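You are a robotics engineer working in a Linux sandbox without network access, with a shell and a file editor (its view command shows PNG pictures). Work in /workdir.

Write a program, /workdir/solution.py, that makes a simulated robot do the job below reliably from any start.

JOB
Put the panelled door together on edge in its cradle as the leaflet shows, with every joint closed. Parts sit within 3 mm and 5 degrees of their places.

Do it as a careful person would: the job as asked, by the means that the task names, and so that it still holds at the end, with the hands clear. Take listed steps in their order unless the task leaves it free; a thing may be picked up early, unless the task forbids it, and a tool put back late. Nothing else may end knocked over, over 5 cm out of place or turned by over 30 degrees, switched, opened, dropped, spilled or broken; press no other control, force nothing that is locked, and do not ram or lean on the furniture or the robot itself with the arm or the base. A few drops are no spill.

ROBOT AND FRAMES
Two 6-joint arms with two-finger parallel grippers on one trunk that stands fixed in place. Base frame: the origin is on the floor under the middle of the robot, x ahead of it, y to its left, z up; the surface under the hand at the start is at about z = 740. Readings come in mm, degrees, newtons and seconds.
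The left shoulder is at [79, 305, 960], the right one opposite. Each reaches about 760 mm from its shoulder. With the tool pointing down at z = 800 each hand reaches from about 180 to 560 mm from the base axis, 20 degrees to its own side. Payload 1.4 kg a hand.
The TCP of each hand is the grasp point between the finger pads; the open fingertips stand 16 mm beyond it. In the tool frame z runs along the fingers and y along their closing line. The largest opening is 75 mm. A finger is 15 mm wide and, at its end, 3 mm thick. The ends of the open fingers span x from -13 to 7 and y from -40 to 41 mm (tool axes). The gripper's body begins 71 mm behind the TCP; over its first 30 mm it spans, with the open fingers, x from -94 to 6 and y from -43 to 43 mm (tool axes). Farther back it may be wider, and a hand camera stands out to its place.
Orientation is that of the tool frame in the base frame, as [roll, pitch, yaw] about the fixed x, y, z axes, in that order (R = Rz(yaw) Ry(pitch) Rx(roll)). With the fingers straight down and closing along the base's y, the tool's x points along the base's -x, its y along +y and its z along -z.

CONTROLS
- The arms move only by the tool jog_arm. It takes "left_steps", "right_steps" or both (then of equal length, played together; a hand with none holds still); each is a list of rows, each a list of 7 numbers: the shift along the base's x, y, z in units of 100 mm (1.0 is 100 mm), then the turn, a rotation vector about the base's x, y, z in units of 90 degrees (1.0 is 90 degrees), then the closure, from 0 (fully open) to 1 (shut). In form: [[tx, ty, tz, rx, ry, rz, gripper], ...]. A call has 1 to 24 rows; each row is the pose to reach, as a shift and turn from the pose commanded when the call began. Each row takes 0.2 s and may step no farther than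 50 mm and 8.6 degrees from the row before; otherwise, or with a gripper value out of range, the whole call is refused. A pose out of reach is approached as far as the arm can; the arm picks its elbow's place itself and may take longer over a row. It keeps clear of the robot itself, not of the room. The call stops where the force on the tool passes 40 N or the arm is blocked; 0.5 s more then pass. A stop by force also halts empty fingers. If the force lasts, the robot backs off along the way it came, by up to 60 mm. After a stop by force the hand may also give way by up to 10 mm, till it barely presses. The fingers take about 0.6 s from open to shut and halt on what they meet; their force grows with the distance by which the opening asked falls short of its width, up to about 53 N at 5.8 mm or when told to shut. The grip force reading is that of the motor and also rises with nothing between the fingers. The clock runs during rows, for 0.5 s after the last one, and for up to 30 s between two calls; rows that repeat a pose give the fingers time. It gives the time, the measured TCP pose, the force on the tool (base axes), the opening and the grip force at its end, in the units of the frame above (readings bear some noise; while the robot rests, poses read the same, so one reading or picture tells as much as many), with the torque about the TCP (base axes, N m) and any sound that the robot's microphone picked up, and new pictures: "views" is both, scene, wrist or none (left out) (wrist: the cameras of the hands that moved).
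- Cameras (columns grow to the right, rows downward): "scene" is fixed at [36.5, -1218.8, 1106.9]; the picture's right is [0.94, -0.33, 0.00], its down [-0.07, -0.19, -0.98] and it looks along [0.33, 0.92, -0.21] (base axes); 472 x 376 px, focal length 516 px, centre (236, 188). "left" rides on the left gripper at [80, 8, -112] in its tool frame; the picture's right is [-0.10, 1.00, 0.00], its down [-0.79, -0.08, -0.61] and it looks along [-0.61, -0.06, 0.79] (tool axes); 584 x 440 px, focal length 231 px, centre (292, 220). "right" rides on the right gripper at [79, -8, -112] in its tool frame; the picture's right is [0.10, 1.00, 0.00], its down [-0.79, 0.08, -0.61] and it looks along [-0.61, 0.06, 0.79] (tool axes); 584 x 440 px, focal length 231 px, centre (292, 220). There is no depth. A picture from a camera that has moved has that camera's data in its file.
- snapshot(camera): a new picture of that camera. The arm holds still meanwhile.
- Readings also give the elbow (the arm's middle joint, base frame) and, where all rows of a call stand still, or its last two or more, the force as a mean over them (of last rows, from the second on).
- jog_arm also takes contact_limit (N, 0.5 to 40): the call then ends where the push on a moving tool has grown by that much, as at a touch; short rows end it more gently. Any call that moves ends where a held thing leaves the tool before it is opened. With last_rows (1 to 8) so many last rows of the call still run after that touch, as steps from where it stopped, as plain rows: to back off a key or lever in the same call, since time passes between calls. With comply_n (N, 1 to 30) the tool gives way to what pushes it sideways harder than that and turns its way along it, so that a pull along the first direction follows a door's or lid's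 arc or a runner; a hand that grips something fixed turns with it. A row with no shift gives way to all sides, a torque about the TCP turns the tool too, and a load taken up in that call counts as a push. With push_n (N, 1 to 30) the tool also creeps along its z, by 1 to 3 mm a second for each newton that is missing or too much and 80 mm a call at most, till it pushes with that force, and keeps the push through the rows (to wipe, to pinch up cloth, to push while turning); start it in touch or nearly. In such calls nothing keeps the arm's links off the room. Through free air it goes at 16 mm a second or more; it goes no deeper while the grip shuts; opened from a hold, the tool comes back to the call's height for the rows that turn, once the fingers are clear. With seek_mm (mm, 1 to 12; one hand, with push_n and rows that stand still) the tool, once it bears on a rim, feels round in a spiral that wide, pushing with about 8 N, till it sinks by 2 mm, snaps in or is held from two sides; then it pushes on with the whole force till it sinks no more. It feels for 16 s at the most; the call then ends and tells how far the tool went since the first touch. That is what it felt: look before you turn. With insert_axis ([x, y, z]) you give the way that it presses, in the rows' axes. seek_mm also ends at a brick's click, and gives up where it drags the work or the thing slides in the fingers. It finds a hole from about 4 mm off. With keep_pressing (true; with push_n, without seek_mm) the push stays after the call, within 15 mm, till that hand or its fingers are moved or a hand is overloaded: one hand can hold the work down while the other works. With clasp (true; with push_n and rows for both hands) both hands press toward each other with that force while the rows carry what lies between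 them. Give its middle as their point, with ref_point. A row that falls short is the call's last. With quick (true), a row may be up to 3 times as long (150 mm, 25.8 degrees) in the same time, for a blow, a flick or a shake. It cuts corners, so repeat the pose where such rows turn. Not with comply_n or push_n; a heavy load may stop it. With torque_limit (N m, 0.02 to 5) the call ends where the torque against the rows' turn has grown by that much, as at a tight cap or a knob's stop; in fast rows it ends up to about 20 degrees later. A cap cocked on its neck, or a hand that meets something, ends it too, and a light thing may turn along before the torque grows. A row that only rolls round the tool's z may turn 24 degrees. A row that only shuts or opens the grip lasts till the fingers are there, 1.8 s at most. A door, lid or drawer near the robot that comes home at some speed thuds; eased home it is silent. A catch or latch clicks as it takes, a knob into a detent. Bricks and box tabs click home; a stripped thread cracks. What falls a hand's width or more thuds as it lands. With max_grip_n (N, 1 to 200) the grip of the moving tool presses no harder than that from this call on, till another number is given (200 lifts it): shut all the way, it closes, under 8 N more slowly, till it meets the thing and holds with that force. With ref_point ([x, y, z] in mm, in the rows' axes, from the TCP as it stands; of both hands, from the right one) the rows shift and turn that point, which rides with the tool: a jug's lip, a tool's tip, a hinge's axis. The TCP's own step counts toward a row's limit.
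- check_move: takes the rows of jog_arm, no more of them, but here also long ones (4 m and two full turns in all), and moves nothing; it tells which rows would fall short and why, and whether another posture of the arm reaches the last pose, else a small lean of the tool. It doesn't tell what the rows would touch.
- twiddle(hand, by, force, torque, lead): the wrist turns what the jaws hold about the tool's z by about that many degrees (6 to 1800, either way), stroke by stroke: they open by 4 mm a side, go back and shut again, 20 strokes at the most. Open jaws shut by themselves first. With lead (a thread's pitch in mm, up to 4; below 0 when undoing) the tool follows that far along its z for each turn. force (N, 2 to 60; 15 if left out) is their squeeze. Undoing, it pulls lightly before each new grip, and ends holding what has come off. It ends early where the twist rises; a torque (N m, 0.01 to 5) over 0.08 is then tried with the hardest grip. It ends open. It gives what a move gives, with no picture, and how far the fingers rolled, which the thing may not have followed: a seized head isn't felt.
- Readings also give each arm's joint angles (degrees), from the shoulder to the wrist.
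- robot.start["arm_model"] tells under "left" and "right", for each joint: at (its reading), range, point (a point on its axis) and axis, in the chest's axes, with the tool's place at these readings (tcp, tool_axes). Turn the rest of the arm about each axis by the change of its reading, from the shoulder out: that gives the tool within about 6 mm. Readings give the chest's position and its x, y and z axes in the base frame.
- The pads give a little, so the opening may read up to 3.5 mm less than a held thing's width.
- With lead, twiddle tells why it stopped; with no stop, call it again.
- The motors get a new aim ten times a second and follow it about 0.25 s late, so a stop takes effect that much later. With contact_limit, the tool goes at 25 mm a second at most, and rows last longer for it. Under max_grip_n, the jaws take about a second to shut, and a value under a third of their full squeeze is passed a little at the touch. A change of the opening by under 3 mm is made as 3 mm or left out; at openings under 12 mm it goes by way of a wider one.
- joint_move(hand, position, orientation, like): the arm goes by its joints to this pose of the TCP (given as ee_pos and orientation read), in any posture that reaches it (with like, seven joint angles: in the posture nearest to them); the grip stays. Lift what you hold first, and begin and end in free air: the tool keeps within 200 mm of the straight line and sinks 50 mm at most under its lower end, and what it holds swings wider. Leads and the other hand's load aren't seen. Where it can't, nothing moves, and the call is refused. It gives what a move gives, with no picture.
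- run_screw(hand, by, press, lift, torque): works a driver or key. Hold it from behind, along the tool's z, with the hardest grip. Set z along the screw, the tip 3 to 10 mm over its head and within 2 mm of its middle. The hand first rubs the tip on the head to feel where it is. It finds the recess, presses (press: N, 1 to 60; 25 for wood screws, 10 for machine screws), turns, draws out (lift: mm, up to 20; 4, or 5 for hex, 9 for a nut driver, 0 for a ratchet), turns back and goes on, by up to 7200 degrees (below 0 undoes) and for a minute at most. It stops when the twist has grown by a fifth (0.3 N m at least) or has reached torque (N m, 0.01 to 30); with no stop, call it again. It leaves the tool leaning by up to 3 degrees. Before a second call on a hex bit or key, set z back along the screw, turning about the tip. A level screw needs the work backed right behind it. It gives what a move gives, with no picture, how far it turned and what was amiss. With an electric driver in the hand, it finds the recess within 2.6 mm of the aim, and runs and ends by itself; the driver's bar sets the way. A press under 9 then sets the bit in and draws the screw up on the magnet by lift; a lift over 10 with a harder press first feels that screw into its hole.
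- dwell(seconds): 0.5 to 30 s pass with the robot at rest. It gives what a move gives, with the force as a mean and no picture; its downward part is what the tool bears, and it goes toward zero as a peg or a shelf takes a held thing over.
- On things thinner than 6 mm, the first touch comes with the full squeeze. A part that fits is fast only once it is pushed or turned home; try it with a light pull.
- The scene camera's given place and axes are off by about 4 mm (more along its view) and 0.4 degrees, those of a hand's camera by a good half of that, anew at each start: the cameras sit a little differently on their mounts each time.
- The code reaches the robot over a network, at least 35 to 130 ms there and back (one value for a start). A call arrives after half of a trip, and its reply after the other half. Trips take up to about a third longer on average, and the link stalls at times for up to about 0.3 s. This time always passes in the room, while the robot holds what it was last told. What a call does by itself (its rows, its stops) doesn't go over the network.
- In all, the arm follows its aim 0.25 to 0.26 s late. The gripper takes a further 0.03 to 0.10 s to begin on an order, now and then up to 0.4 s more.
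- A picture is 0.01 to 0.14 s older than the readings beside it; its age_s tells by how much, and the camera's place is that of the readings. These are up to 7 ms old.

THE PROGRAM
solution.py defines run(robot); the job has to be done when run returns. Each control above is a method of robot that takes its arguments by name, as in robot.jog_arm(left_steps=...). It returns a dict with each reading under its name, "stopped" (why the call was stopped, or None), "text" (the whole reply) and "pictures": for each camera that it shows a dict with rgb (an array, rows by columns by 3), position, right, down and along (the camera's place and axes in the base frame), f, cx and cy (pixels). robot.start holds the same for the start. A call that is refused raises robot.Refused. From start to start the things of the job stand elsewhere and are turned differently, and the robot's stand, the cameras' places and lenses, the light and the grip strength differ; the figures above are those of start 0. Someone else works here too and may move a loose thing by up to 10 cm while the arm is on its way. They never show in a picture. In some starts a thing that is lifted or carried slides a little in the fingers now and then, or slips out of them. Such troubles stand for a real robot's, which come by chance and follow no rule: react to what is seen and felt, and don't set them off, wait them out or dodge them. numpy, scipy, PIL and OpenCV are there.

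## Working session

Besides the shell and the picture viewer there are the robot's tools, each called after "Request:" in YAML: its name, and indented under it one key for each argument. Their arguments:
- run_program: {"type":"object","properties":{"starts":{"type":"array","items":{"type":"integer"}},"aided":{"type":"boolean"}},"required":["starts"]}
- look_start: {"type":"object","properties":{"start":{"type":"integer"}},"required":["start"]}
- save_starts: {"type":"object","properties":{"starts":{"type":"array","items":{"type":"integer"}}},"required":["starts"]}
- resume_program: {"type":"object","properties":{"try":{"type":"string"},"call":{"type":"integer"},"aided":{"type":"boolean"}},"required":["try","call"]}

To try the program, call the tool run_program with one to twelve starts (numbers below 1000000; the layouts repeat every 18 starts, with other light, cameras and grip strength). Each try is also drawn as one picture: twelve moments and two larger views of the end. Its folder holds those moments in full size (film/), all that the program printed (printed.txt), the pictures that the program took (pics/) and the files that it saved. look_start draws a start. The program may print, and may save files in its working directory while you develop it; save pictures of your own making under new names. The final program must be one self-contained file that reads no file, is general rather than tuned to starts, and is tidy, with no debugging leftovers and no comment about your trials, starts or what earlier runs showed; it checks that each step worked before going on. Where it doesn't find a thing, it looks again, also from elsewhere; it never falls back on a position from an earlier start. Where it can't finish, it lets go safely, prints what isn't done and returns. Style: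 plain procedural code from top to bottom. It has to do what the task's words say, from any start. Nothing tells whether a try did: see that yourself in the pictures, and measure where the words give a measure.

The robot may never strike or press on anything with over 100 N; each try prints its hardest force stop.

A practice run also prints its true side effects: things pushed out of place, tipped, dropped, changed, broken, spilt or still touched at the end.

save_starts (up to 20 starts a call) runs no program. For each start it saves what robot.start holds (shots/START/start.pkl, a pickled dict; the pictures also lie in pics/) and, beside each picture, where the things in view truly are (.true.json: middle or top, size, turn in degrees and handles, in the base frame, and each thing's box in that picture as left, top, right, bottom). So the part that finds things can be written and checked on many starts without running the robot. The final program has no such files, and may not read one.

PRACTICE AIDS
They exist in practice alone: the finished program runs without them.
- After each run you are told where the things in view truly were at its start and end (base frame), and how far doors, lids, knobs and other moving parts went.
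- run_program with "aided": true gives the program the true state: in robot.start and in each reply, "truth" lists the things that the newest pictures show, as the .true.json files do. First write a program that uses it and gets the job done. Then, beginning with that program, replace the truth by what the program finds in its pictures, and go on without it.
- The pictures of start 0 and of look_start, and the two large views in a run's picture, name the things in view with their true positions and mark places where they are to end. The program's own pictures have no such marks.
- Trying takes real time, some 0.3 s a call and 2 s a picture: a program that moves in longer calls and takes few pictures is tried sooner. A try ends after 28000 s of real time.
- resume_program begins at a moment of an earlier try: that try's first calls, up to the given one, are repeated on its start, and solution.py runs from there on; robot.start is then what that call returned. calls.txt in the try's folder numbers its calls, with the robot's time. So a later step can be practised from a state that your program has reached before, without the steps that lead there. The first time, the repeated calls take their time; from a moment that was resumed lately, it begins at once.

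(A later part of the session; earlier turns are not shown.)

```bash
cd /workdir && cat src/c_world.py
```

```text
# ---------------------------------------------------------------- the things, and what is known of them and the arms

TABLE = 740.0
STAND = (-150, 155, -460, 460, 600, 865)
BOTH = (1, -1)
STILE_RIMS = np.array([((x * half, s * y0, 18), (x * half, s * y1, 18)) for x in BOTH for s in BOTH
                       for half, y0, y1 in ((4.2, 0, 8.5), (3.3, 8.5, 112), (4.2, 112, 132))]
                      + [((-4.2, s * 132, 18), (4.2, s * 132, 18)) for s in BOTH])
PANEL_RIMS = [rim for x in BOTH for s in BOTH for rim in (((x * 3, s * 50, -73.7), (x * 3, s * 50, 73.7)),
                                                          ((x * 1.7, -50, s * 75), (x * 1.7, 50, s * 75)))]
MODELS = {
    "cradle": solid([(-40, 40, -170, 170, 0, 12)] + [(-26, 26, s * 140.5, s * 156, 12, 34) for s in BOTH]
                    + [(x * 10.5, x * 26, s * 96, s * 140.5, 12, 34) for x in BOTH for s in BOTH], "beech"),
    "bottom stile": solid([(-10, 10, -140, 140, -18, 18)], "ash", STILE_RIMS),
    "top stile": solid([(-10, 10, -140, 140, -18, 18)], "ash", -STILE_RIMS),
    "rail": solid([(-10, 10, -18, 18, -69, 69)] + [(-4, 4, -10, 10, s * 69, s * 87) for s in BOTH], "ash",
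                  [((x * 3.3, -18, -69), (x * 3.3, -18, 69)) for x in BOTH], 85),
    "muntin": solid([(-10, 10, -16, 16, -69, 69)] + [(-4, 4, -8.5, 8.5, s * 69, s * 87) for s in BOTH], "ash",
                    [((x * 3.3, s * 16, -69), (x * 3.3, s * 16, 69)) for x in BOTH for s in BOTH], 85),
    "panel": solid([(-3, 3, -50, 50, -73.7, 73.7), (-1.7, 1.7, -50, 50, -75, 75), (-5.5, 5.5, -35, 35, -58, 58)], "walnut",
                   PANEL_RIMS, edged=False),
    "holder": solid([(-48, 48, -65, 65, 0, 25)], "beech"),
    "leaflet": solid([(0, 1, -210, 210, 0, 305)], "paper"),
}
KINDS = {name: name.removeprefix("first ").removeprefix("second ") for name in (
    "cradle", "bottom stile", "top stile", "first rail", "second rail", "muntin", "holder", "first panel",
    "second panel", "leaflet")}
STILES = ("bottom stile", "top stile")
RAILS = ("first rail", "second rail")
STICKS = RAILS + ("muntin",)
PANELS = ("first panel", "second panel")
SLOTS = {panel: pose(None, (x, 0, 83)) for panel, x in zip(PANELS, (-26, 26))}
GRIP_WIDTH = {"bottom stile": 20, "top stile": 20, "rail": 36, "muntin": 32, "panel": 11}

# Each arm's errors: joint offsets, backlash, scatter from move to move, bending per N m, its foot, its camera.
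OFFSET, PLAY, WOBBLE, BENDING, FOOT, MOUNT = (slice(6 * k, 6 * k + 6) for k in range(6))
ARM_MEAN = np.r_[np.zeros(6), -0.15, -0.04, 0, 0, -0.1, -0.1, np.zeros(6), 0, 0.02, 0, 0.3, 0.2, 0, np.zeros(12)]
ARM_SIGMA = np.r_[[1.8] * 6, [0.08] * 6, 0.06, 0.07, 0.07, 0.1, 0.1, 0.1, 0, 0.05, 0.05, 0.25, 0.25, 0,
                  3, 3, 3, 1.0, 1.0, 0, 2, 2, 3, 0.25, 0.25, 0.25]
ARM_AT = {"left": np.arange(36), "right": np.arange(36, 72)}
THING_AT = {name: np.arange(6) + 72 + 6 * k for k, name in enumerate(KINDS)}
STATES = 72 + 6 * len(KINDS)
STIFFNESS = np.radians([80.0, 80.0, 80.0, 10.0, 10.0, 10.0])
FRICTION = np.array([0.35, 1.0, 0.95, 0.8, 0.7, 0.75])


def new_state(robot):
    S = SimpleNamespace(robot=robot, things={}, arms={}, missing=set(KINDS), in_holder=set(PANELS), done=[], looks=0,
                        unsure=set(), fallen=set(), hints=[], lenience=0.0, failures=[], holder_turn=0.0, left_end=400.0,
                        front=900.0, x=np.zeros(STATES), P=np.zeros((STATES, STATES)))
    for hand in HANDS:
        at = ARM_AT[hand]
        S.x[at], S.P[at, at] = ARM_MEAN, ARM_SIGMA ** 2
        q, picture = ik(hand, read_pose(robot.start, hand)), robot.start["pictures"][hand]
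        lens = {"f": picture["f"], "centre": np.array([picture["cx"], picture["cy"]]) - 0.5, "shape": np.shape(picture["rgb"])}
        S.arms[hand] = SimpleNamespace(q=q, aim=q, side=np.zeros(6), lash=np.zeros(6), sag=np.zeros(6), adrift=False,
                                       friction=FRICTION.copy(), closure=0.0, width=robot.start[hand + "_width"], holds=None,
                                       mount=inv(fk(hand, q)) @ camera_pose(picture), lens=lens)
    return S


def fork(S):
    """A copy of the state to try something on."""
    return SimpleNamespace(**{**vars(S), "things": dict(S.things), "x": S.x.copy(), "P": S.P.copy()})


def note_posture(S, hand, q):
    arm, at = S.arms[hand], ARM_AT[hand][WOBBLE]
    if np.abs(q - arm.q).max() > 0.25:
        S.x[at] = S.P[at] = S.P[:, at] = 0
        S.P[at, at] = ARM_SIGMA[WOBBLE] ** 2
    arm.lash = np.where(np.abs(q - arm.q) > 2, arm.side, np.clip(arm.lash + (q - arm.q) / 0.16, -1, 1))
    arm.q = q


def take_readings(S, reply):
    for hand, arm in S.arms.items():
        note_posture(S, hand, ik(hand, read_pose(reply, hand)))
        arm.width = reply[hand + "_width"]


def foot_pose(S, hand):
    foot = pose(None, (60.0, 300.0 * SIDE[hand], 900.0))
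    return foot @ twist(S.x[ARM_AT[hand]][FOOT]) @ inv(foot), foot


def bent(S, hand, q):
    """True joint angles for these readings."""
    errors = S.x[ARM_AT[hand]]
    return q + errors[OFFSET] + errors[BENDING] * gravity(hand, q)


def solve(S, hand, T):
    """The joint readings at which the tool truly has these poses."""
    true = ik(hand, inv(foot_pose(S, hand)[0]) @ T)
    return 2 * true - bent(S, hand, true)


def strain(S, hand):
    """Torque (N m) with which each joint presses on the work."""
    arm = S.arms[hand]
    beyond = arm.aim - arm.q - arm.sag
    return STIFFNESS * (beyond - np.clip(beyond, -1.3 * FRICTION, 1.3 * FRICTION))


def hand_state(S, hand):
    """The tool's true pose, and how it moves with each error."""
    arm, at = S.arms[hand], ARM_AT[hand]
    errors = S.x[at]
    load = gravity(hand, arm.q) - strain(S, hand)
    q = arm.q + errors[OFFSET] + errors[PLAY] * arm.lash + errors[WOBBLE] + errors[BENDING] * load
    base, foot = foot_pose(S, hand)
    J = adjoint(base) @ jacobian(hand, q, np.zeros(3))
    rows = np.zeros((6, STATES))
    rows[:, at[:30]] = np.hstack([J, J * arm.lash, J, J * load, adjoint(foot)])
    return base @ fk(hand, q), rows


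def thing_state(S, name):
    thing = S.things[name]
    T, rows = hand_state(S, thing.hand) if thing.hand else (pose(), np.zeros((6, STATES)))
    T = T @ thing.T @ twist(S.x[THING_AT[name]])
    rows[:, THING_AT[name]] = adjoint(T)
    return T, rows


def camera_state(S, view):
    T, rows = hand_state(S, view["hand"])
    at = ARM_AT[view["hand"]][MOUNT]
    T = T @ S.arms[view["hand"]].mount @ twist(S.x[at])
    rows[:, at] = adjoint(T)
    return T, rows


def hand_pose(S, hand):
    return hand_state(S, hand)[0]


def where(S, name):
    return thing_state(S, name)[0]


def grip_of(S, name):
    """The pose of the tool that holds a part, in the part's frame."""
    return inv(where(S, name)) @ hand_pose(S, S.things[name].hand)


def width_in(kind, G):
    """How wide a part is between the fingers in these grasps. A panel is held by its raised field."""
    return np.abs(G[..., :3, 1]).round() @ (2 * MODELS[kind]["high"][-1 if kind == "panel" else 0])


def loosen(S, name, sigma, frame=None):
    """Allows for an unknown shift and turn of a thing, in the given frame or in base axes about its middle."""
    T = where(S, name)
    A = adjoint(inv(T) @ (pose(None, T[:3, 3]) if frame is None else frame)) * sigma
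    S.P[np.ix_(THING_AT[name], THING_AT[name])] += A @ A.T


def define(S, name, T, sigma, rows=0.0, hand=None, frame=None):
    """Gives a thing a pose whose error follows the rows, and is otherwise as large as sigma."""
    carrier, carried = hand_state(S, hand) if hand else (pose(), np.zeros((6, STATES)))
    F = np.eye(STATES)
    F[THING_AT[name]] = adjoint(inv(T)) @ (rows - carried)
    S.P, S.x[THING_AT[name]] = F @ S.P @ F.T, 0
    S.things[name] = SimpleNamespace(T=inv(carrier) @ T, hand=hand)
    loosen(S, name, sigma, frame)


def gripper_body(width):
    steps = ((-13, 6, 9, 16), (-19, 9, 1, 9), (-27, 12, -8, 1), (-38, 15, -18, -8), (-52, 18, -29, -18),
             (-72, 22, -42, -29), (-94, 28, -71, -42))
    boxes = [(x, 7, s * width / 2, s * (width / 2 + y), z0, z1) for x, y, z0, z1 in steps for s in BOTH]
    return blocks(boxes + [(-94, 8, -48, 48, -101, -61), (-79, -9, -36, 36, -200, -101), (-9, 105, -24, 24, -141, -106)])


def arm_bodies(S, hand, q=None):
    """An arm as boxes: gripper, wrist, forearm and upper arm."""
    points, axes, T = chain(hand, bent(S, hand, S.arms[hand].q if q is None else q))
    base = foot_pose(S, hand)[0]
    bodies = [(gripper_body(S.arms[hand].width), base @ T)]
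    for k in (3, 2, 1):
        along = points[k + 1] - points[k]
        length = np.linalg.norm(along)
        R = np.array([along / length, axes[1], np.cross(along / length, axes[1])]).T
        bodies.append((blocks([(-35, length + 35, -45, 45, -40, 103 if k == 3 else 40)]), base @ pose(R, points[k])))
    return bodies


def scene_from(S, view, C):
    """The known things, then the other arm and the room, in the frame of the camera at C."""
    bodies = [(MODELS[KINDS[name]], where(S, name)) for name in S.things] + view["fellow"]
    room = [(blocks([STAND]), pose()), (blocks([(100, 860, -650, 900, 700, TABLE - 3)], "table"), pose())]
    return [(model, inv(C) @ T) for model, T in bodies + room]


def fit(S, view, names, limit=40):
    """Fits the named things to a picture. Gives the new x and P, and each thing's count and quality of edges."""
    start, order = S.x, list(S.things)
    values, vectors = np.linalg.eigh(S.P)
    root, e = vectors * np.sqrt(np.maximum(values, 0)), np.zeros(STATES)
    result = start, S.P, {}
    for step in range(5):
        C, camera_rows = camera_state(S, view)
        edges = visible_edges(view, scene_from(S, view, C), [order.index(name) for name in names], 5.0 if step else 7.0)
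        if len(edges["uv"]) < 10:
            break
        pixels, A = edge_jacobian(view, edges) @ adjoint(inv(C)), np.zeros((len(edges["uv"]), STATES))
        for name in names:
            own = edges["thing"] == order.index(name)
            A[own] = pixels[own] @ ((thing_state(S, name)[1] - camera_rows) @ root)
        values, vectors = np.linalg.eigh(A.T @ A)
        V = vectors[:, -max(1, (values > 0.02).sum()):]
        reach = int(np.clip(3 * np.percentile(np.linalg.norm(A, axis=1), 80), 4, (limit, 8, 4, 4, 4)[step]))
        change, H, quality = align(*edge_profiles(view, edges, reach), A @ V, e @ V, 1 if reach == 4 else reach ** 2 // 6, reach)
        e = V @ (e @ V + change)
        S.x = start + root @ e
        gain = root @ V
        seen = {name: quality[edges["thing"] == order.index(name)] for name in names}
        result = (S.x, S.P - gain @ (np.eye(len(H)) - np.linalg.inv(H)) @ gain.T,
                  {name: (len(q), q.mean()) for name, q in seen.items() if len(q)})
        if step and np.abs(A @ V @ change).max() < 0.7:
            break
    S.x = start
    return result
```

```bash
cd /workdir && cat src/d_move.py
```

```text
# ---------------------------------------------------------------- keeping clear of things, and moving

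FIXTURES = blocks([(100, 1100, -1100, 1100, 600, TABLE), STAND, (-45, 45, -45, 45, 865, 1700)]
                  + [(15, 105, s * 255, s * 345, 865, 1000) for s in BOTH])
LEAFLET_PROP = blocks([(1, 140, -210, 210, 0, 200)])
JOINT_WEIGHT = np.array([1.0, 1.0, 0.8, 0.6, 0.5, 0.3])
FINGERTIPS = np.array([-3.0, 0, 16])
UNREACHED = "can't reach there"


class Trouble(Exception):
    """A step that didn't work out."""


class NoWay(Trouble):
    """A place that a hand can't get to."""


@cache
def hand_balls(width):
    """Balls (x, y, z, radius) that make up a gripper with this opening."""
    balls = [(x, y, -76, 15) for x in (-80, -55, -30, -6) for y in (-30, 0, 30)]
    balls += [(-44, 0, -105, 42), (-44, 0, -135, 36), (-44, 0, -166, 48), (88, 0, -123, 24), (50, 0, -123, 10)]
    for z in np.linspace(14, -68, 8):
        far = np.interp(z, (-58, 14), (-91, -11))
        for x in np.linspace(far, 5, int((5 - far) / 15) + 2):
            balls += [(x, s * (width / 2 + y), z, 2) for s in BOTH for y in (2, np.interp(z, (-58, 14), (25, 3)))]
    return np.array(balls, float)


def part_balls(name, T):
    model = MODELS[KINDS[name]]
    sizes = np.ceil((model["high"][0] - model["low"][0]) / 14).astype(int) + 1
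    grid = np.meshgrid(*map(np.linspace, model["low"][0], model["high"][0], np.where(sizes > 3, sizes, 2)))
    tips = np.vstack([model["low"], model["high"]])
    points = apply(T, np.vstack([np.stack(grid, -1).reshape(-1, 3), tips]))
    return np.c_[points, np.zeros(len(points))]


def as_boxes(bodies):
    frames = np.concatenate([inv(T @ pose(None, (m["low"] + m["high"]) / 2)) for m, T in bodies])
    return frames.astype(np.float32), np.concatenate([(m["high"] - m["low"]) / 2 for m, _ in bodies]).astype(np.float32)


def bulk(S, names):
    """The bodies of the room and of these things."""
    return ([(FIXTURES, pose())] + [(MODELS[KINDS[name]], where(S, name)) for name in names]
            + [(LEAFLET_PROP, where(S, name)) for name in names if name == "leaflet"])


def grown(bodies, berth):
    return [({"low": model["low"] - berth, "high": model["high"] + berth}, T) for model, T in bodies]


def obstacles(S, hand=None, skip=None, extra=(), berth=0):
    """Boxes to keep clear of: the room, the things, and with a wide berth a hand's fellow and further arm bodies."""
    names = [name for name in S.things if name != skip and S.things[name].hand in (None, OTHER.get(hand))]
    room, *things = bulk(S, names)
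    arms = list(extra) + (arm_bodies(S, OTHER[hand]) if hand else [])
    unknown = 160 if "holder" not in S.things else 55 if S.missing & S.fallen else 0
    beyond = blocks([(100, 1100, S.left_end, 1200, 600, TABLE + 115), (220, 1100, -1100, 1100, 600, TABLE + unknown)])
    return as_boxes([room, (beyond, pose()), *grown(things, berth), *grown(arms, 28)])


def box_distances(boxes, points):
    frames, halves = boxes
    local = (points.astype(np.float32) @ frames[:, :3, :3].reshape(-1, 3).T).reshape(points.shape[:-1] + (-1, 3))
    out = np.abs(local + frames[:, :3, 3]) - halves
    x, y, z = np.moveaxis(np.maximum(out, 0), -1, 0)
    return np.sqrt(x * x + y * y + z * z) + np.minimum(np.maximum(np.maximum(out[..., 0], out[..., 1]), out[..., 2]), 0)


def gap(balls, T, boxes):
    return (box_distances(boxes, apply(T, balls[:, :3])).min(-1) - balls[:, 3]).min(-1)


def clearance(S, hand, Q, balls, boxes):
    """How near the arm, with these balls on its tool, comes to the boxes in each posture."""
    points, axes, T = chain(hand, bent(S, hand, np.atleast_2d(Q)))
    upper, fore = (points[:, k, None] + np.linspace(0, 1, 5)[:, None] * (points[:, k + 1] - points[:, k])[:, None] for k in (1, 2))
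    hand_points = apply(T, balls[:, :3])
    motor = points[:, 4:5] + SIDE[hand] * np.array([[42], [72]]) * axes[:, 4:5]
    centres = apply(foot_pose(S, hand)[0], np.concatenate([hand_points, upper[:, 2:4], fore, motor], 1))
    radii = np.r_[balls[:, 3], 40, 40, 55, 45, 45, 45, 52, 42, 49]
    near = box_distances(boxes, centres[:, np.r_[0:len(balls):7, -9:0]]).min((0, 1)) < 170
    near[0] = True
    own = np.linalg.norm(hand_points[:, :, None] - upper[:, None], axis=-1).min(-1) - balls[:, 3] - 40
    return np.minimum((box_distances((boxes[0][near], boxes[1][near]), centres).min(-1) - radii).min(-1), own.min(-1))


def carried_balls(S, hand):
    arm = S.arms[hand]
    if arm.holds is None:
        return hand_balls(round(arm.width))
    return np.vstack([hand_balls(round(arm.width)), part_balls(arm.holds, inv(hand_pose(S, hand)) @ where(S, arm.holds))])


def steps_between(hand, a, b, shift, turn):
    """Postures on the joints' straight way from a to b, which move the tool by no more than shift and turn each."""
    T = fk(hand, np.linspace(a, b, 13))
    step = max(np.linalg.norm(np.diff(T[:, :3, 3], axis=0), axis=1).max() / shift,
               np.linalg.norm(turn_of(T[1:] @ inv(T[:-1])), axis=1).max() / turn)
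    return np.linspace(a, b, int(12 * step) + 2)[1:]


def way_out(S, hand, q):
    """Postures on the roomiest straight way from a narrow place to free air."""
    balls, boxes, T = carried_balls(S, hand), obstacles(S, hand), fk(hand, bent(S, hand, q))
    ways = []
    for direction in np.stack(np.meshgrid((-1, -0.3, 0, 0.3, 1), (-1, -0.3, 0, 0.3, 1), (0.01, 1)), -1).reshape(-1, 3):
        Q = solve(S, hand, shifted(T, np.arange(0, 200, 8)[:, None] * direction / np.linalg.norm(direction)))
        rooms = np.where(leeway(Q) > 0, clearance(S, hand, Q, balls, boxes), -99)
        ways += [(rooms[:n].min() + min(rooms[n - 1], 28) / 5 - n / 50, [q, *Q[1:n]]) for n in range(1, len(Q))]
    return max(ways, key=lambda way: way[0])[1]


def passing(nodes):
    """For each pair of nodes, how near the straight line between them comes to the origin."""
    inner = nodes @ nodes.T
    own = np.diag(inner)[:, None]
    square = own + own.T - 2 * inner + 1e-6
    s = np.clip((own - inner) / square, 0, 1)
    return np.sqrt(np.abs(own - 2 * s * (own - inner) + s * s * square))


def route(S, hand, start, goal, margin):
    """Postures that lead from the start to the goal through free air, if there are any."""
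    balls, boxes = carried_balls(S, hand), obstacles(S, hand)
    ends = np.array([start, goal])
    room = clearance(S, hand, ends, balls, boxes)

    def snag(a, b):
        Q = steps_between(hand, a, b, 16, 4)
        away = np.linalg.norm((Q[:, None] - ends) * JOINT_WEIGHT, axis=-1)
        spare = clearance(S, hand, Q, balls, boxes) - np.minimum(room - 2 + margin ** 2 / 480 * away, margin).min(1)
        return Q[spare.argmin()] if spare.min() <= 0 else None

    if snag(start, goal) is None:
        return [goal]
    rng = np.random.default_rng(margin + len(S.failures))
    moves = [(-back, 0, up) for back in (0, 60, 120) for up in (0, 40, 90, 150, 220)][1:]
    lifted = [solve(S, hand, shifted(T, np.array(moves))) for T in fk(hand, bent(S, hand, ends))]
    straight = start + rng.random((240, 1)) * (goal - start)
    spread = straight + rng.normal(size=(240, 6)) * 22 * rng.random((240, 1)) ** 0.5
    above = ik(hand, shifted(fk(hand, straight[:80]), rng.uniform((-80, -60, 0), (80, 60, 260), (80, 3))))
    nodes = np.vstack(lifted + [spread, above])
    nodes = nodes[leeway(nodes) > 3]
    rooms = np.concatenate([clearance(S, hand, Q, balls, boxes) for Q in np.array_split(nodes, 8)])
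    nodes = np.vstack([ends, nodes[rooms > margin + 4]])
    cost = np.linalg.norm((nodes[:, None] - nodes) * JOINT_WEIGHT, axis=-1) ** 1.1 + 8
    snag_between = cache(lambda a, b: snag(nodes[a], nodes[b]))
    for _ in range(150):
        length, after = dijkstra(cost, indices=1, return_predecessors=True)
        if length[0] > 1e5:
            break
        path = [0]
        while path[-1] != 1:
            path.append(after[path[-1]])
        blocked = next((leg for leg in zip(path, path[1:]) if snag_between(*leg) is not None), None)
        if blocked is None:
            return list(nodes[path[1:]])
        cost += 60 * np.exp(-(passing((nodes - snag_between(*blocked)) * JOINT_WEIGHT) / 12) ** 2)
        cost[blocked] = cost[blocked[::-1]] = 1e6
    return []


def lose(S, name):
    """Notes that a part has fallen to somewhere below."""
    define(S, name, pose(None, (*where(S, name)[:2, 3], TABLE - 200)), 1.0)
    S.missing, S.fallen = S.missing | {name}, S.fallen | {name}


def notice_drop(S):
    """Gives a part up for lost if the fingers that held it have shut."""
    for hand, arm in S.arms.items():
        name = arm.holds
        if name and arm.width < width_in(KINDS[name], grip_of(S, name)) - 8:
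            arm.holds = None
            lose(S, name)
            raise Trouble(f"the {name} has slipped out of the {hand} hand")


def send(S, hand, aims):
    """Plays joint aims as rows of tool poses, unless one is out of reach. Tells why the hand stopped, if it did."""
    arm = S.arms[hand]
    aims = np.clip(aims, Q_LOW + 0.3, Q_HIGH - 0.3)
    Q = np.vstack([steps_between(hand, a, b, 45, 7.8) for a, b in zip([arm.aim, *aims], aims)])
    for some in np.array_split(Q, (len(Q) + 23) // 24):
        A, T = fk(hand, arm.aim), fk(hand, some)
        rows = np.c_[(T[:, :3, 3] - A[:3, 3]) / 100, turn_of(T @ inv(A)) / 90, np.full(len(T), arm.closure)]
        steps = {hand + "_steps": rows.tolist()}
        if np.abs(rows[:, :6]).max() > 1e-4 and "would fall short" in S.robot.check_move(**steps)["text"]:
            return UNREACHED
        reply = S.robot.jog_arm(**steps)
        arm.aim = some[-1]
        take_readings(S, reply)
        for each in S.arms.values() if reply["stopped"] else [arm] * ("out of reach" in reply["text"]):
            each.aim, each.adrift = each.q, True
        notice_drop(S)
        if "leant on" in reply["text"]:
            raise Trouble(f"the {hand} arm has touched something")
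        if reply["stopped"]:
            return "was stopped"
    return None


def lead(S, hand, Q):
    """Aims that carry the joints through these postures against their friction."""
    arm = S.arms[hand]
    last, aims = arm.q, []
    friction = arm.friction * np.interp(np.abs(Q - arm.q).max(0), (1, 3), (0.75, 1))
    for q in Q:
        moves = np.abs(q - last) > 0.1
        arm.side, last = np.where(moves, np.sign(q - last), arm.side), np.where(moves, q, last)
        aims.append(q + arm.sag + arm.side * friction)
    return np.array(aims)


def move(S, hand, Q):
    """Goes through postures in free air, and learns how far the joints stay behind."""
    arm = S.arms[hand]
    far = np.abs(Q[-1] - arm.q) > 2
    stopped = send(S, hand, lead(S, hand, np.array([*Q, Q[-1], Q[-1]])))
    if stopped:
        raise (NoWay if stopped == UNREACHED else Trouble)(f"the {hand} hand {stopped}")
    behind = np.clip(Q[-1] - arm.q, -1.5, 1.5)
    arm.sag = np.clip(arm.sag + np.where(far, 0.6, 0.35) * behind, -2.5, 2.5)
    arm.friction = np.clip(arm.friction + 0.12 * far * arm.side * behind, 0.7 * FRICTION, 1.4 * FRICTION)


def travel(S, hand, goal):
    """Takes a free way to a posture."""
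    if leeway(goal) <= 0:
        raise NoWay(f"the {hand} hand {UNREACHED}")
    Q, out, back = [S.arms[hand].q], [], []
    way = route(S, hand, Q[0], goal, 24)
    if not way:
        out, back = way_out(S, hand, Q[0]), way_out(S, hand, goal)[::-1]
        way = route(S, hand, out[-1], back[0], 24) or route(S, hand, out[-1], back[0], 12)
    if not way:
        raise NoWay(f"there is no free way for the {hand} hand")
    for q in out[1:] + way + back[1:]:
        Q += [*steps_between(hand, Q[-1], q, 32, 6.5), q]
    move(S, hand, Q[1:])


def postures(S, hand, poses):
    """Readings for these true tool poses, exact near the present one and never at full stretch."""
    Q = solve(S, hand, np.array([hand_pose(S, hand), *poses]))
    Q = ik(hand, fk(hand, Q[1:] + S.arms[hand].q - Q[0]), 510)
    if leeway(Q).min() < -5:
        raise NoWay(f"the {hand} hand {UNREACHED}")
    return Q


def line(A, B, step):
    """Poses on the straight way from A to B, about step mm apart."""
    length = np.linalg.norm(B[:3, 3] - A[:3, 3]) + 3 * np.linalg.norm(turn_of(B @ inv(A)))
    return [between(A, B, s) for s in np.linspace(0, 1, int(length / step) + 2)[1:]]


def glide(S, hand, T, step=8.0):
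    move(S, hand, postures(S, hand, line(hand_pose(S, hand), T, step)))


def settle(S, hand, T, within=1.2, point=(0, 0, 0)):
    """Glides to a pose, and corrects till a point of the tool's frame is near to its place."""
    for k in range(5):
        now = hand_pose(S, hand)
        if np.linalg.norm(apply(now, point) - apply(T, point)) < within + k / 2 and np.linalg.norm(turn_of(now @ inv(T))) < 1 + k / 4:
            return
        glide(S, hand, T)
    if np.linalg.norm(apply(hand_pose(S, hand), point) - apply(T, point)) > 7:
        raise Trouble(f"something is in the way of the {hand} hand")


def springs(S, hand, point):
    """How far each joint gives per N at a point that rides on the tool, and how far the point gives."""
    J = jacobian(hand, S.arms[hand].q, point)[:3]
    give = np.degrees(J) / 1000 / STIFFNESS
    return give, give @ J.T


def bear(S, hand, poses, force, point):
    """Leads a hand through poses while it pushes with a force at a point, or with as much of it as is in reach."""
    aims = lead(S, hand, postures(S, hand, poses))
    for share in (1, 0.8, 0.6, 0.4, 0):
        if send(S, hand, aims + share * np.asarray(force, float) @ springs(S, hand, point)[0]) != UNREACHED:
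            return
    raise NoWay(f"the {hand} hand {UNREACHED}")


def set_fingers(S, hand, opening):
    arm = S.arms[hand]
    arm.closure = float(np.clip(1 - opening / 75, 0, 1))
    return send(S, hand, [arm.aim] * 3)
```

```bash
cd /workdir && cat src/e_find.py
```

```text
# ---------------------------------------------------------------- finding things, and following them

CELL = 3.0
GRID = np.stack(np.meshgrid(np.arange(120, 840, CELL), np.arange(-600, 760, CELL), [TABLE]), -1)[:, :, 0]
POOR_FIT = {"cradle": 0.4, "bottom stile": 0.36, "top stile": 0.36, "rail": 0.28, "muntin": 0.28, "panel": 0.22,
            "holder": 0.3, "leaflet": 0.15}
SHAPES = {  # stuff, height, width, length, yaws, least score, least quality, the things that have this footprint
    "cradle": ("wood", 12, 80, 340, range(-24, 25, 4), 0.45, 0.56, ("cradle",)),
    "stile": ("wood", 35, 20, 280, range(0, 180, 3), 0.62, 0.58, STILES),
    "holder": ("wood", 24, 96, 130, range(-90, 90, 6), 0.6, 0.5, ("holder",)),
    "stick": ("wood", 19, 34, 172, range(0, 180, 5), 0.65, 0.33, STICKS),
    "leaflet": ("paper", 40, 40, 420, range(-28, 29, 4), 0.45, 0.4, ("leaflet",)),
}
SURVEY = ((245, 430, 12, 5), (310, 330, 0, 30), (340, 130, -10, 42), (260, 150, -10, 6))


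def blank_view(S, hand):
    arm = S.arms[hand]
    return {**arm.lens, "hand": hand, "mask": gripper_mask(hand, arm.width, arm.lens["shape"]), "fellow": arm_bodies(S, OTHER[hand])}


def take_view(S, hand):
    """A new picture, with the arm's posture at that moment."""
    picture = S.robot.snapshot(camera=hand)["pictures"][hand]
    note_posture(S, hand, ik(hand, camera_pose(picture) @ inv(S.arms[hand].mount)))
    rgb = np.asarray(picture["rgb"], np.float32)
    return {**blank_view(S, hand), "rgb": rgb, "light": (rgb / 255) ** GAMMA}


def stuff_maps(S, view):
    """How much each pixel looks like wood and like paper, judged against the green table top."""
    rgb = cv2.GaussianBlur(view["rgb"], (0, 0), 0.6)
    redness = (rgb[..., 0] - rgb[..., 1]) / (rgb.sum(-1) + 30)
    X = apply(inv(camera_state(S, view)[0]), GRID[40:-40:3, 35:-40:3])
    values, seen = sample(view, np.dstack([redness, rgb]), X)
    values = values[seen] if seen.sum() > 30 else np.dstack([redness, rgb]).reshape(-1, 4)
    red, _, _, blue = np.median(values[values[:, 0] <= np.percentile(values[:, 0], 55)], 0)
    wood = np.clip((redness - red) / max(-red, 0.03) / 0.35 - 1.6, 0, 1)
    paper = np.clip(rgb[..., 2] / blue / 0.25 - 5, 0, 1) * np.clip((rgb[..., 2] / (rgb[..., 0] + 1) - 0.66) / 0.08, 0, 1)
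    paper = cv2.morphologyEx(paper * wood, cv2.MORPH_CLOSE, np.ones((9, 9), np.uint8))
    return {"wood": wood.astype(np.float32), "paper": paper.astype(np.float32)}


def footprints(S, view, stuff, height):
    """For each cell of the table, whether that stuff shows over it both low and high; a half where it is hidden."""
    if stuff not in view:
        view.update(stuff_maps(S, view))
    C = camera_state(S, view)[0]
    X = apply(inv(C), GRID + np.multiply.outer((1, height), EZ)[:, None, None])
    values, seen = sample(view, view[stuff], X)
    seen &= (GRID[..., 0] - STAND[1]) * (C[2, 3] - STAND[5]) > (STAND[1] - C[0, 3]) * (STAND[5] - TABLE)
    cells = np.where(seen & (np.abs(X[..., :2]).max(-1) < 1.5 * X[..., 2]), values, np.float32(0.5)).min(0)
    for name in [name for name, thing in S.things.items() if not thing.hand and name not in S.missing | {"leaflet"}]:
        model = MODELS[KINDS[name]]
        corners = np.stack(np.meshgrid(*zip(model["low"][0] - 3, model["high"][0] + 3)), -1).reshape(-1, 3)
        outline = (apply(where(S, name), corners) - GRID[0, 0])[:, :2] / CELL
        cv2.fillConvexPoly(cells, cv2.convexHull(np.round(outline).astype(np.int32)), 0)
    return cells


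def rectangles(cells, width, length, yaws, shaded):
    """Poses on the table, best first, where a rectangle (width along x) is filled and its margins are free.

    With shaded, one long side may be filled too, since the thing hides the table there."""
    w, h = round(width / CELL), round(length / CELL)
    middle, found = np.array(cells.shape[1::-1]) / 2, []
    for yaw in yaws:
        R = rot(yaw * EZ)[:2, :2]
        size = (np.abs(R.T) @ middle * 2).astype(int) + (w, h)
        sums = cv2.integral(cv2.warpAffine(cells, np.c_[R, middle - R @ size / 2], tuple(size.tolist()), borderValue=0.5,
                                           flags=cv2.INTER_LINEAR | cv2.WARP_INVERSE_MAP), sdepth=cv2.CV_32F)

        def mean(x0, x1, y0, y1):
            a, b, c, d = (sums[y + 5:y - h - 6, x + 5:x - w - 6] for y in (y0, y1) for x in (x0, x1))
            return (a + d - b - c) / ((x1 - x0) * (y1 - y0))

        sides, ends = (mean(-5, -1, 0, h), mean(w + 1, w + 5, 0, h)), (mean(0, w, -5, -1), mean(0, w, h + 1, h + 5))
        score = mean(0, w, 0, h) - (np.minimum(*sides) * 0.7 if shaded else sum(sides) * 0.45) - 0.35 * sum(ends)
        peaks = np.argwhere((score > 0.42) & (score == cv2.dilate(score, np.ones((9, 9), np.uint8))))[:20]
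        found += [(score[i, j], yaw, GRID[0, 0, :2] + CELL * (middle + R @ ((j + 4.5 + w / 2, i + 4.5 + h / 2) - size / 2)))
                  for i, j in peaks]
    kept = []
    for score, yaw, place in sorted(found, key=lambda f: -f[0]):
        if all(np.any(np.abs(apply(inv(T), (*place, TABLE))[:2]) > (width / 2 + 10, length / 2)) for _, T in kept):
            kept.append((score, pose(rot(yaw * EZ), (*place, TABLE))))
    return kept[:4]


def groove_shade(S, view, name, face):
    """How much darker the middle line of a part's narrow face is than its flanks; NaN if the view doesn't tell."""
    model, C = MODELS[KINDS[name]], camera_state(S, view)[0]
    half, T = model["high"][0], inv(C) @ where(S, name)
    along = np.cross(EX, face)
    X = apply(T, face * half + np.linspace(-0.9, 0.9, 30)[:, None] * along * half + np.array([0, -6.6, 6.6])[:, None, None] * EX)
    values, seen = sample(view, view["light"], X)
    uv = project(view, X)
    step = uv[0, -1] - uv[0, 0]
    apart = np.abs((uv[1] - uv[2]) @ (step[1], -step[0])) / np.linalg.norm(step)
    clear = cast(scene_from(S, view, C), X[0] / X[0, :, 2:])[0] > X[0, :, 2] - 1
    use = seen.all(0) & clear & (apart > 3.2)
    if use.sum() < 8:
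        return np.nan
    shade = np.log(values[:, use].sum(-1) + 0.01)
    return np.median(np.minimum(shade[1], shade[2]) - shade[0])


def guess(S, view, places):
    """Fits things that a view shows near these poses. Gives the quality of the fit, and the state with them in it."""
    trial = fork(S)
    trial.things = {name: thing for name, thing in S.things.items() if name not in S.missing}
    (first, T), *others = places.items()
    C, rows = camera_state(S, view)
    centre, ray = pose(None, T[:3, 3]), T[:3, 3] - C[:3, 3]
    rows = adjoint(inv(centre)) @ rows
    rows[:3] -= np.outer(ray / ray[2], rows[2])
    rows[3:5] = 0
    define(trial, first, T, (5, 5, 0.15, 0.1, 0.1, 3), adjoint(centre) @ rows)
    for name, T in others:
        define(trial, name, T, (0.7, 0.7, 0.2, 0.4, 0.4, 0.4), thing_state(trial, first)[1])
    trial.x, trial.P, seen = fit(trial, view, list(places), 20)
    count = sum(n for n, _ in seen.values())
    return sum(n * quality for n, quality in seen.values()) / (count + 6), trial


def layouts(S, shape, name, T):
    """Poses of the things that make a footprint at T, turned as little as may be from how they were."""
    rest = {"stile": pose(None, 18 * EZ), "leaflet": pose(rot(30 * EY), -20 * EX),
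            "stick": pose(rot(90 * EX) @ rot(90 * EZ), 10 * EZ)}.get(shape, pose())
    if name in S.things and (T @ rest)[:3, 1] @ where(S, name)[:3, 1] < 0:
        T = T @ pose(rot(180 * EZ))
    standing = {panel: T @ slot for panel, slot in SLOTS.items() if panel in S.in_holder}
    return {name: T @ rest, **(standing if shape == "holder" else {})}


def discover(S, view):
    """Searches a picture for the things that are missing. Doubtful finds are kept as hints."""
    for shape, (stuff, height, width, length, yaws, least_score, least_quality, names) in SHAPES.items():
        if not (S.missing - S.fallen) & set(names):
            continue
        for score, T in rectangles(footprints(S, view, stuff, height), width, length, yaws, shape in ("holder", "leaflet")):
            wanted = {KINDS[name]: name for name in names[::-1] if name in S.missing - S.fallen}
            found = [(*guess(S, view, layouts(S, shape, name, T)), name) for name in wanted.values()]
            for quality, trial, name in sorted(found, key=lambda f: -f[0]):
                upright = name not in STILES or (groove_shade(trial, view, name, EZ) - 0.25) * (1 if name == STILES[0] else -1) > 0
                if upright and score > least_score - S.lenience and quality > least_quality - S.lenience / 2:
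                    S.things, S.x, S.P = {**S.things, **trial.things}, trial.x, trial.P
                    S.missing, S.unsure = S.missing - set(trial.things), S.unsure | ({name} & set(STICKS))
                    S.left_end = max(S.left_end, corners(S, name)[:, 1].max() + 80 * (name != "leaflet"))
                    S.front = min(S.front, corners(S, name)[:, 0].min())
                    break
                if quality > least_quality - 0.1:
                    S.hints.append((score + quality - least_quality, set(names), corners(trial, name)))


def refit(S, view, name, moves, sigma, margin=0.06):
    """Tries a thing at other places, moved in its own axes, and keeps one that fits the picture clearly better."""
    fair, found = POOR_FIT[KINDS[name]] + 0.06, []
    for M in moves:
        trial = fork(S)
        trial.things[name] = SimpleNamespace(T=S.things[name].T @ M, hand=S.things[name].hand)
        loosen(trial, name, sigma, where(trial, name))
        trial.x, trial.P, seen = fit(trial, view, [name], 20)
        count, quality = seen.get(name, (0, 0))
        moved = np.linalg.norm((where(trial, name) - where(S, name))[:3, 3])
        found.append((count * (quality - fair - margin) - min(moved / 4, 3), (count, quality), trial))
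    merit, seen, trial = max(found, key=lambda f: f[0])
    count, quality = view["seen"].get(name, (0, 0))
    if merit > count * max(quality - fair, 0) + 2:
        S.things, S.x, S.P, view["seen"][name] = trial.things, trial.x, trial.P, seen
        view["lost"].pop(name, None)


def check_length(S, view, name):
    """Finds a bar anew along its length, where a shift leaves its long edges as they were."""
    if name not in S.missing | set(PANELS):
        along = EY if name in STILES else EZ
        refit(S, view, name, pose(None, np.outer(range(-108, 109, 9), along)), np.r_[0.1 + 3 * along, 0.1, 0.1, 0.1], 0)


def check_grip(S, view, name):
    """Finds a held part anew if it has slid in the fingers. A panel doesn't show that edge on, or deep in its grooves."""
    G, eye = grip_of(S, name), (inv(where(S, name)) @ camera_state(S, view)[0])[:3, 3]
    if name in PANELS and (abs(eye[0]) < 0.4 * np.linalg.norm(eye) or np.all(np.abs(offset(S, name, foot_of(name))) < (6, 8, 100))):
        return
    check_length(S, view, name)
    closing, along = np.abs(G[:3, 1]).round(), EY if name in STILES else EZ
    shifts = [s * along for s in (-24, -12, 0, 12, 24)] + [s * np.cross(closing, along) for s in (-10, 10)]
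    turns = [turned(pose(), angle * closing, G[:3, 3]) for angle in (-25, -16, -8, 8, 16, 25)]
    refit(S, view, name, [*pose(None, np.array(shifts)), *turns], np.r_[4 - 3.8 * closing, 0.3 + 3 * closing])


def stand_panels(S):
    """Takes the panels to stand in their slots, where they may lean a little."""
    for panel in sorted(S.in_holder - S.missing):
        T, rows = thing_state(S, "holder")
        define(S, panel, T @ SLOTS[panel], (0.3, 0.5, 0.2, 0.1, 0.9, 0.2), rows, frame=T @ shifted(SLOTS[panel], -70 * EZ))


def follow(S, view):
    """Fits the known things to a view, but for those that aren't where they should be. Tells how well that went."""
    view["seen"], view["lost"] = {}, {}
    for _ in range(3):
        names = [name for name in S.things if name not in {*S.missing, *view["lost"], "leaflet"}]
        x, P, seen = fit(S, view, names) if names else (S.x, S.P, {})
        lost = {name: count for name, (count, quality) in seen.items() if count > 14 and quality < POOR_FIT[KINDS[name]]}
        view["lost"].update(lost)
        if not lost:
            S.x, S.P, view["seen"] = x, P, seen
            break
    return sum(count * (quality - 0.2) for count, quality in view["seen"].values())


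def look(S, hand):
    """Takes a picture, fits the known things to it and searches it for the missing ones.

    The view tells how well each thing was seen, and which were not where they should be."""
    view = take_view(S, hand)
    for name, thing in S.things.items():
        if thing.hand:
            loosen(S, name, (0.4, 0.05, 0.4, 0.15, 0.5, 0.15), hand_pose(S, thing.hand))
        elif name != "cradle" and name not in S.done:
            loosen(S, name, (0.15, 0.15, 0.03, 0.02, 0.02, 0.05))
    stand_panels(S)
    trial, anew = fork(S), dict(view)
    merit = follow(S, view)
    if "cradle" in view["lost"] or len(view["lost"]) > 1:
        trial.P[ARM_AT[hand], ARM_AT[hand]] += (0.3 * ARM_SIGMA) ** 2
        if follow(trial, anew) > 1.2 * merit + 15 and len(anew["lost"]) < len(view["lost"]):
            S.x, S.P, view = trial.x, trial.P, anew
    if not S.done and ("cradle" in view["lost"] or view["seen"].get("cradle", (0, 1))[1] < 0.75):
        refit(S, view, "cradle", pose(None, np.outer((-28, -14, -6, 6, 14, 28), EY)), (1, 3, 0.1, 0.1, 0.1, 0.4))
    for name in {arm.holds for arm in S.arms.values()} - {None}:
        if name in view["lost"] or view["seen"].get(name, (0, 1))[1] < POOR_FIT[KINDS[name]] + 0.25:
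            check_grip(S, view, name)
    for name in {*SEATS, "holder"} - S.in_holder:
        if view["lost"].get(name, 0) > 30 and name not in S.done and not S.things[name].hand:
            S.missing = S.missing | {name} | (S.in_holder if name == "holder" else set())
    discover(S, view)
    stand_panels(S)
    return view


def park(S, hand):
    """Takes a hand aside, if there is a way. After a stop its commanded pose is only roughly known, and is set anew there."""
    arm, q = S.arms[hand], solve(S, hand, tool((235, SIDE[hand] * 490, 1020), SIDE[hand] * 48, 15))
    with suppress(NoWay):
        if np.abs(q - arm.q).max() > 5:
            travel(S, hand, q)
        if arm.adrift:
            T = fk(hand, arm.aim)
            angles = Rot.from_matrix(T[:3, :3]).as_euler("xyz", degrees=True)
            take_readings(S, S.robot.joint_move(hand=hand, position=T[:3, 3].tolist(), orientation=angles.tolist()))
            arm.adrift = False


def park_both(S):
    for hand in ("left", "right", "left"):
        park(S, hand)


def viewpoints(S, hand, points, near, far, faces=None, avoid=()):
    """Postures from which the hand's camera sees these points, best first, with their costs."""
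    arm, rng, n = S.arms[hand], np.random.default_rng(S.looks), 12000
    S.looks += 1
    R = Rot.from_euler("ZYZ", rng.uniform((-130, 75, -100), (130, 180, 100), (n, 3)), degrees=True).as_matrix()
    ray = np.c_[rng.uniform((-0.7, -0.75), (0.7, -0.2), (n, 2)), np.ones(n)]
    distance, centre = rng.uniform(near, far, n), points.mean(0)
    T = pose(R, centre - (R @ apply(arm.mount, ray * (distance / np.linalg.norm(ray, axis=1))[:, None])[..., None])[..., 0])
    Q = solve(S, hand, T)
    good = (leeway(Q) > 7) & (T[:, 2, 3] > TABLE + 50)
    if not good.any():
        return []
    Q, C, distance = Q[good], T[good] @ arm.mount, distance[good]
    view = blank_view(S, hand)
    X = apply(inv(C), points)
    seen = sample(view, np.zeros(view["mask"].shape, np.float32), X)[1] & (np.abs(X[..., :2]).max(-1) < X[..., 2])
    toward = (C[:, :3, 3] - centre) / distance[:, None]
    cost = distance / 70 + np.linalg.norm((Q - arm.q) * JOINT_WEIGHT, axis=1) / 70
    if faces is not None:
        cost += 8 * (1 - (toward @ faces.T).max(1))
    boxes, balls, found = obstacles(S, hand, extra=avoid), carried_balls(S, hand), []
    order = np.argsort(cost + 8 * (1 - seen.mean(1)))
    order = order[clearance(S, hand, Q[order], balls[balls[:, 3] > 20], boxes) > 24][:300]
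    rooms = ((k, clearance(S, hand, Q[k], balls, boxes)[0]) for k in order)
    for k, room in islice(((k, room) for k, room in rooms if room > 24), 50):
        clear = cast(scene_from(S, view, C[k]), X[k] / X[k, :, 2:])[0] > X[k, :, 2] - 4
        found.append((cost[k] + 8 * (1 - np.mean(seen[k] & clear)) + max(45 - room, 0) / 25, hand, Q[k]))
    return sorted(found, key=lambda f: f[0])


def go_look(S, hands, points, near, far, faces=None, avoid=()):
    """Looks at the points with the hand that sees them best."""
    options = sorted((option for hand in hands for option in viewpoints(S, hand, points, near, far, faces, avoid)),
                     key=lambda option: option[0])
    for _, hand, q in options[:4]:
        try:
            travel(S, hand, q)
        except NoWay:
            continue
        return look(S, hand)
    raise NoWay("there is no place to look from")


def corners(S, name):
    model = MODELS[KINDS[name]]
    return apply(where(S, name), np.stack(np.meshgrid(*zip(model["low"][0], model["high"][0])), -1).reshape(-1, 3))


def follow_hints(S):
    """Takes a closer look at what may have been missing things."""
    visited = []
    for _, names, points in sorted(S.hints, key=lambda hint: -hint[0]):
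        taken = visited + [where(S, name)[:3, 3] for name in S.things if name not in S.missing]
        if S.missing & names and len(visited) < 6 and all(np.linalg.norm(points.mean(0) - p) > 50 for p in taken):
            visited.append(points.mean(0))
            with suppress(NoWay):
                go_look(S, HANDS, points, 240, 400, EZ[None])
    S.hints = []


def survey(S):
    """Looks over the table with both hands till all things are found, each time from elsewhere and less strictly."""
    for S.lenience, shift in ((0, 0), (0.05, 70), (0.1, -30)):
        park_both(S)
        shift += 7 * len(S.failures) % 25
        for hand in HANDS:
            for x, y, yaw, tilt in SURVEY:
                T = tool((x + shift / 2, SIDE[hand] * (y + shift), 1015), SIDE[hand] * (yaw + shift / 4), tilt + abs(shift) / 8)
                with suppress(NoWay):
                    travel(S, hand, solve(S, hand, T))
                    look(S, hand)
            park(S, hand)
        follow_hints(S)
        if not S.missing:
            break
    S.missing, S.lenience = S.missing - {"leaflet"}, 0
    if S.missing:
        raise Trouble("I can't find the " + " and the ".join(sorted(S.missing)))


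def find_missing(S):
    """Looks for the things that are missing, first around their last places."""
    for near in (0, 200, 280, 340, 0):
        for name in [name for name in KINDS if name in S.things]:
            if name in S.missing & S.fallen and not near:
                track_down(S, name)
            if name in S.missing - S.fallen - set(PANELS) and near:
                around = np.array([(x, y, 0) for x in (-70, 70) for y in (-70, 70)])
                points = (corners(S, name)[:, None] + around).reshape(-1, 3)
                with suppress(NoWay):
                    go_look(S, HANDS, np.maximum(points, (0, -np.inf, TABLE)), near, near + 120, EZ[None])
        follow_hints(S)
        if near > 300:
            S.fallen = S.fallen | (S.missing & set(S.things) & set(SEATS) - S.in_holder)
    if S.missing:
        survey(S)


def inspect(S, name):
    """Looks at a lying part from the side to find its groove. Tells how much more it looks like a muntin than a rail."""
    model, face, over = (RAILS[0], -EY, FLIPS[1]) if name in STICKS else (name, EZ * BOTH[STILES.index(name)], FLIPS[2])
    for attempt in range(5):
        find_missing(S)
        side = where(S, name)[:3, :3] @ face
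        view = go_look(S, HANDS, corners(S, name), 150, 260, 0.7 * np.array([EZ + side, EZ - side]))
        if name in view["lost"]:
            continue
        T, rows = thing_state(S, name)
        if (camera_state(S, view)[0][:3, 3] - T[:3, 3]) @ T[:3, :3] @ face < 0:
            T = T @ over
        bare = SimpleNamespace(**{**vars(S), "missing": S.missing | set(STICKS if name in STICKS else [name])})
        (grooved, trial), (plain, _) = (guess(bare, view, {model: T @ flip}) for flip in (pose(), over))
        as_muntin = guess(bare, view, {"muntin": T})[0] if name in STICKS else 0
        shade = groove_shade(trial, view, model, face)
        if max(as_muntin, grooved, plain) > 0.42 - attempt / 25 and np.isfinite(shade):
            define(S, name, T @ over if shade < 0.2 else T, np.array([1, 1, 0, 0, 0, 0.3]) + 0.5 * (name in S.fallen), rows)
            return as_muntin - max(grooved, plain) + min(shade, 0.2)
    raise Trouble(f"I can't make out the {name}")


def swap(S, a, b):
    """Exchanges the names of two things."""
    order = np.arange(STATES)
    order[THING_AT[a]], order[THING_AT[b]] = THING_AT[b], THING_AT[a]
    S.x, S.P, S.things[a], S.things[b] = S.x[order], S.P[np.ix_(order, order)], S.things[b], S.things[a]
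    S.missing, S.fallen = ({{a: b, b: a}.get(name, name) for name in names} for names in (S.missing, S.fallen))


def sort_sticks(S):
    """Finds what is missing. Of the sticks that are newly found, tells the muntin from the rails and how these lie."""
    find_missing(S)
    for _ in range(4):
        names, likeness = sorted(S.unsure), {}
        for name in names * (names != ["muntin"]):
            likeness[name] = inspect(S, name)
        if "muntin" in likeness:
            swap(S, max(likeness, key=likeness.get), "muntin")
        S.unsure = S.unsure - set(names)
        find_missing(S)
```

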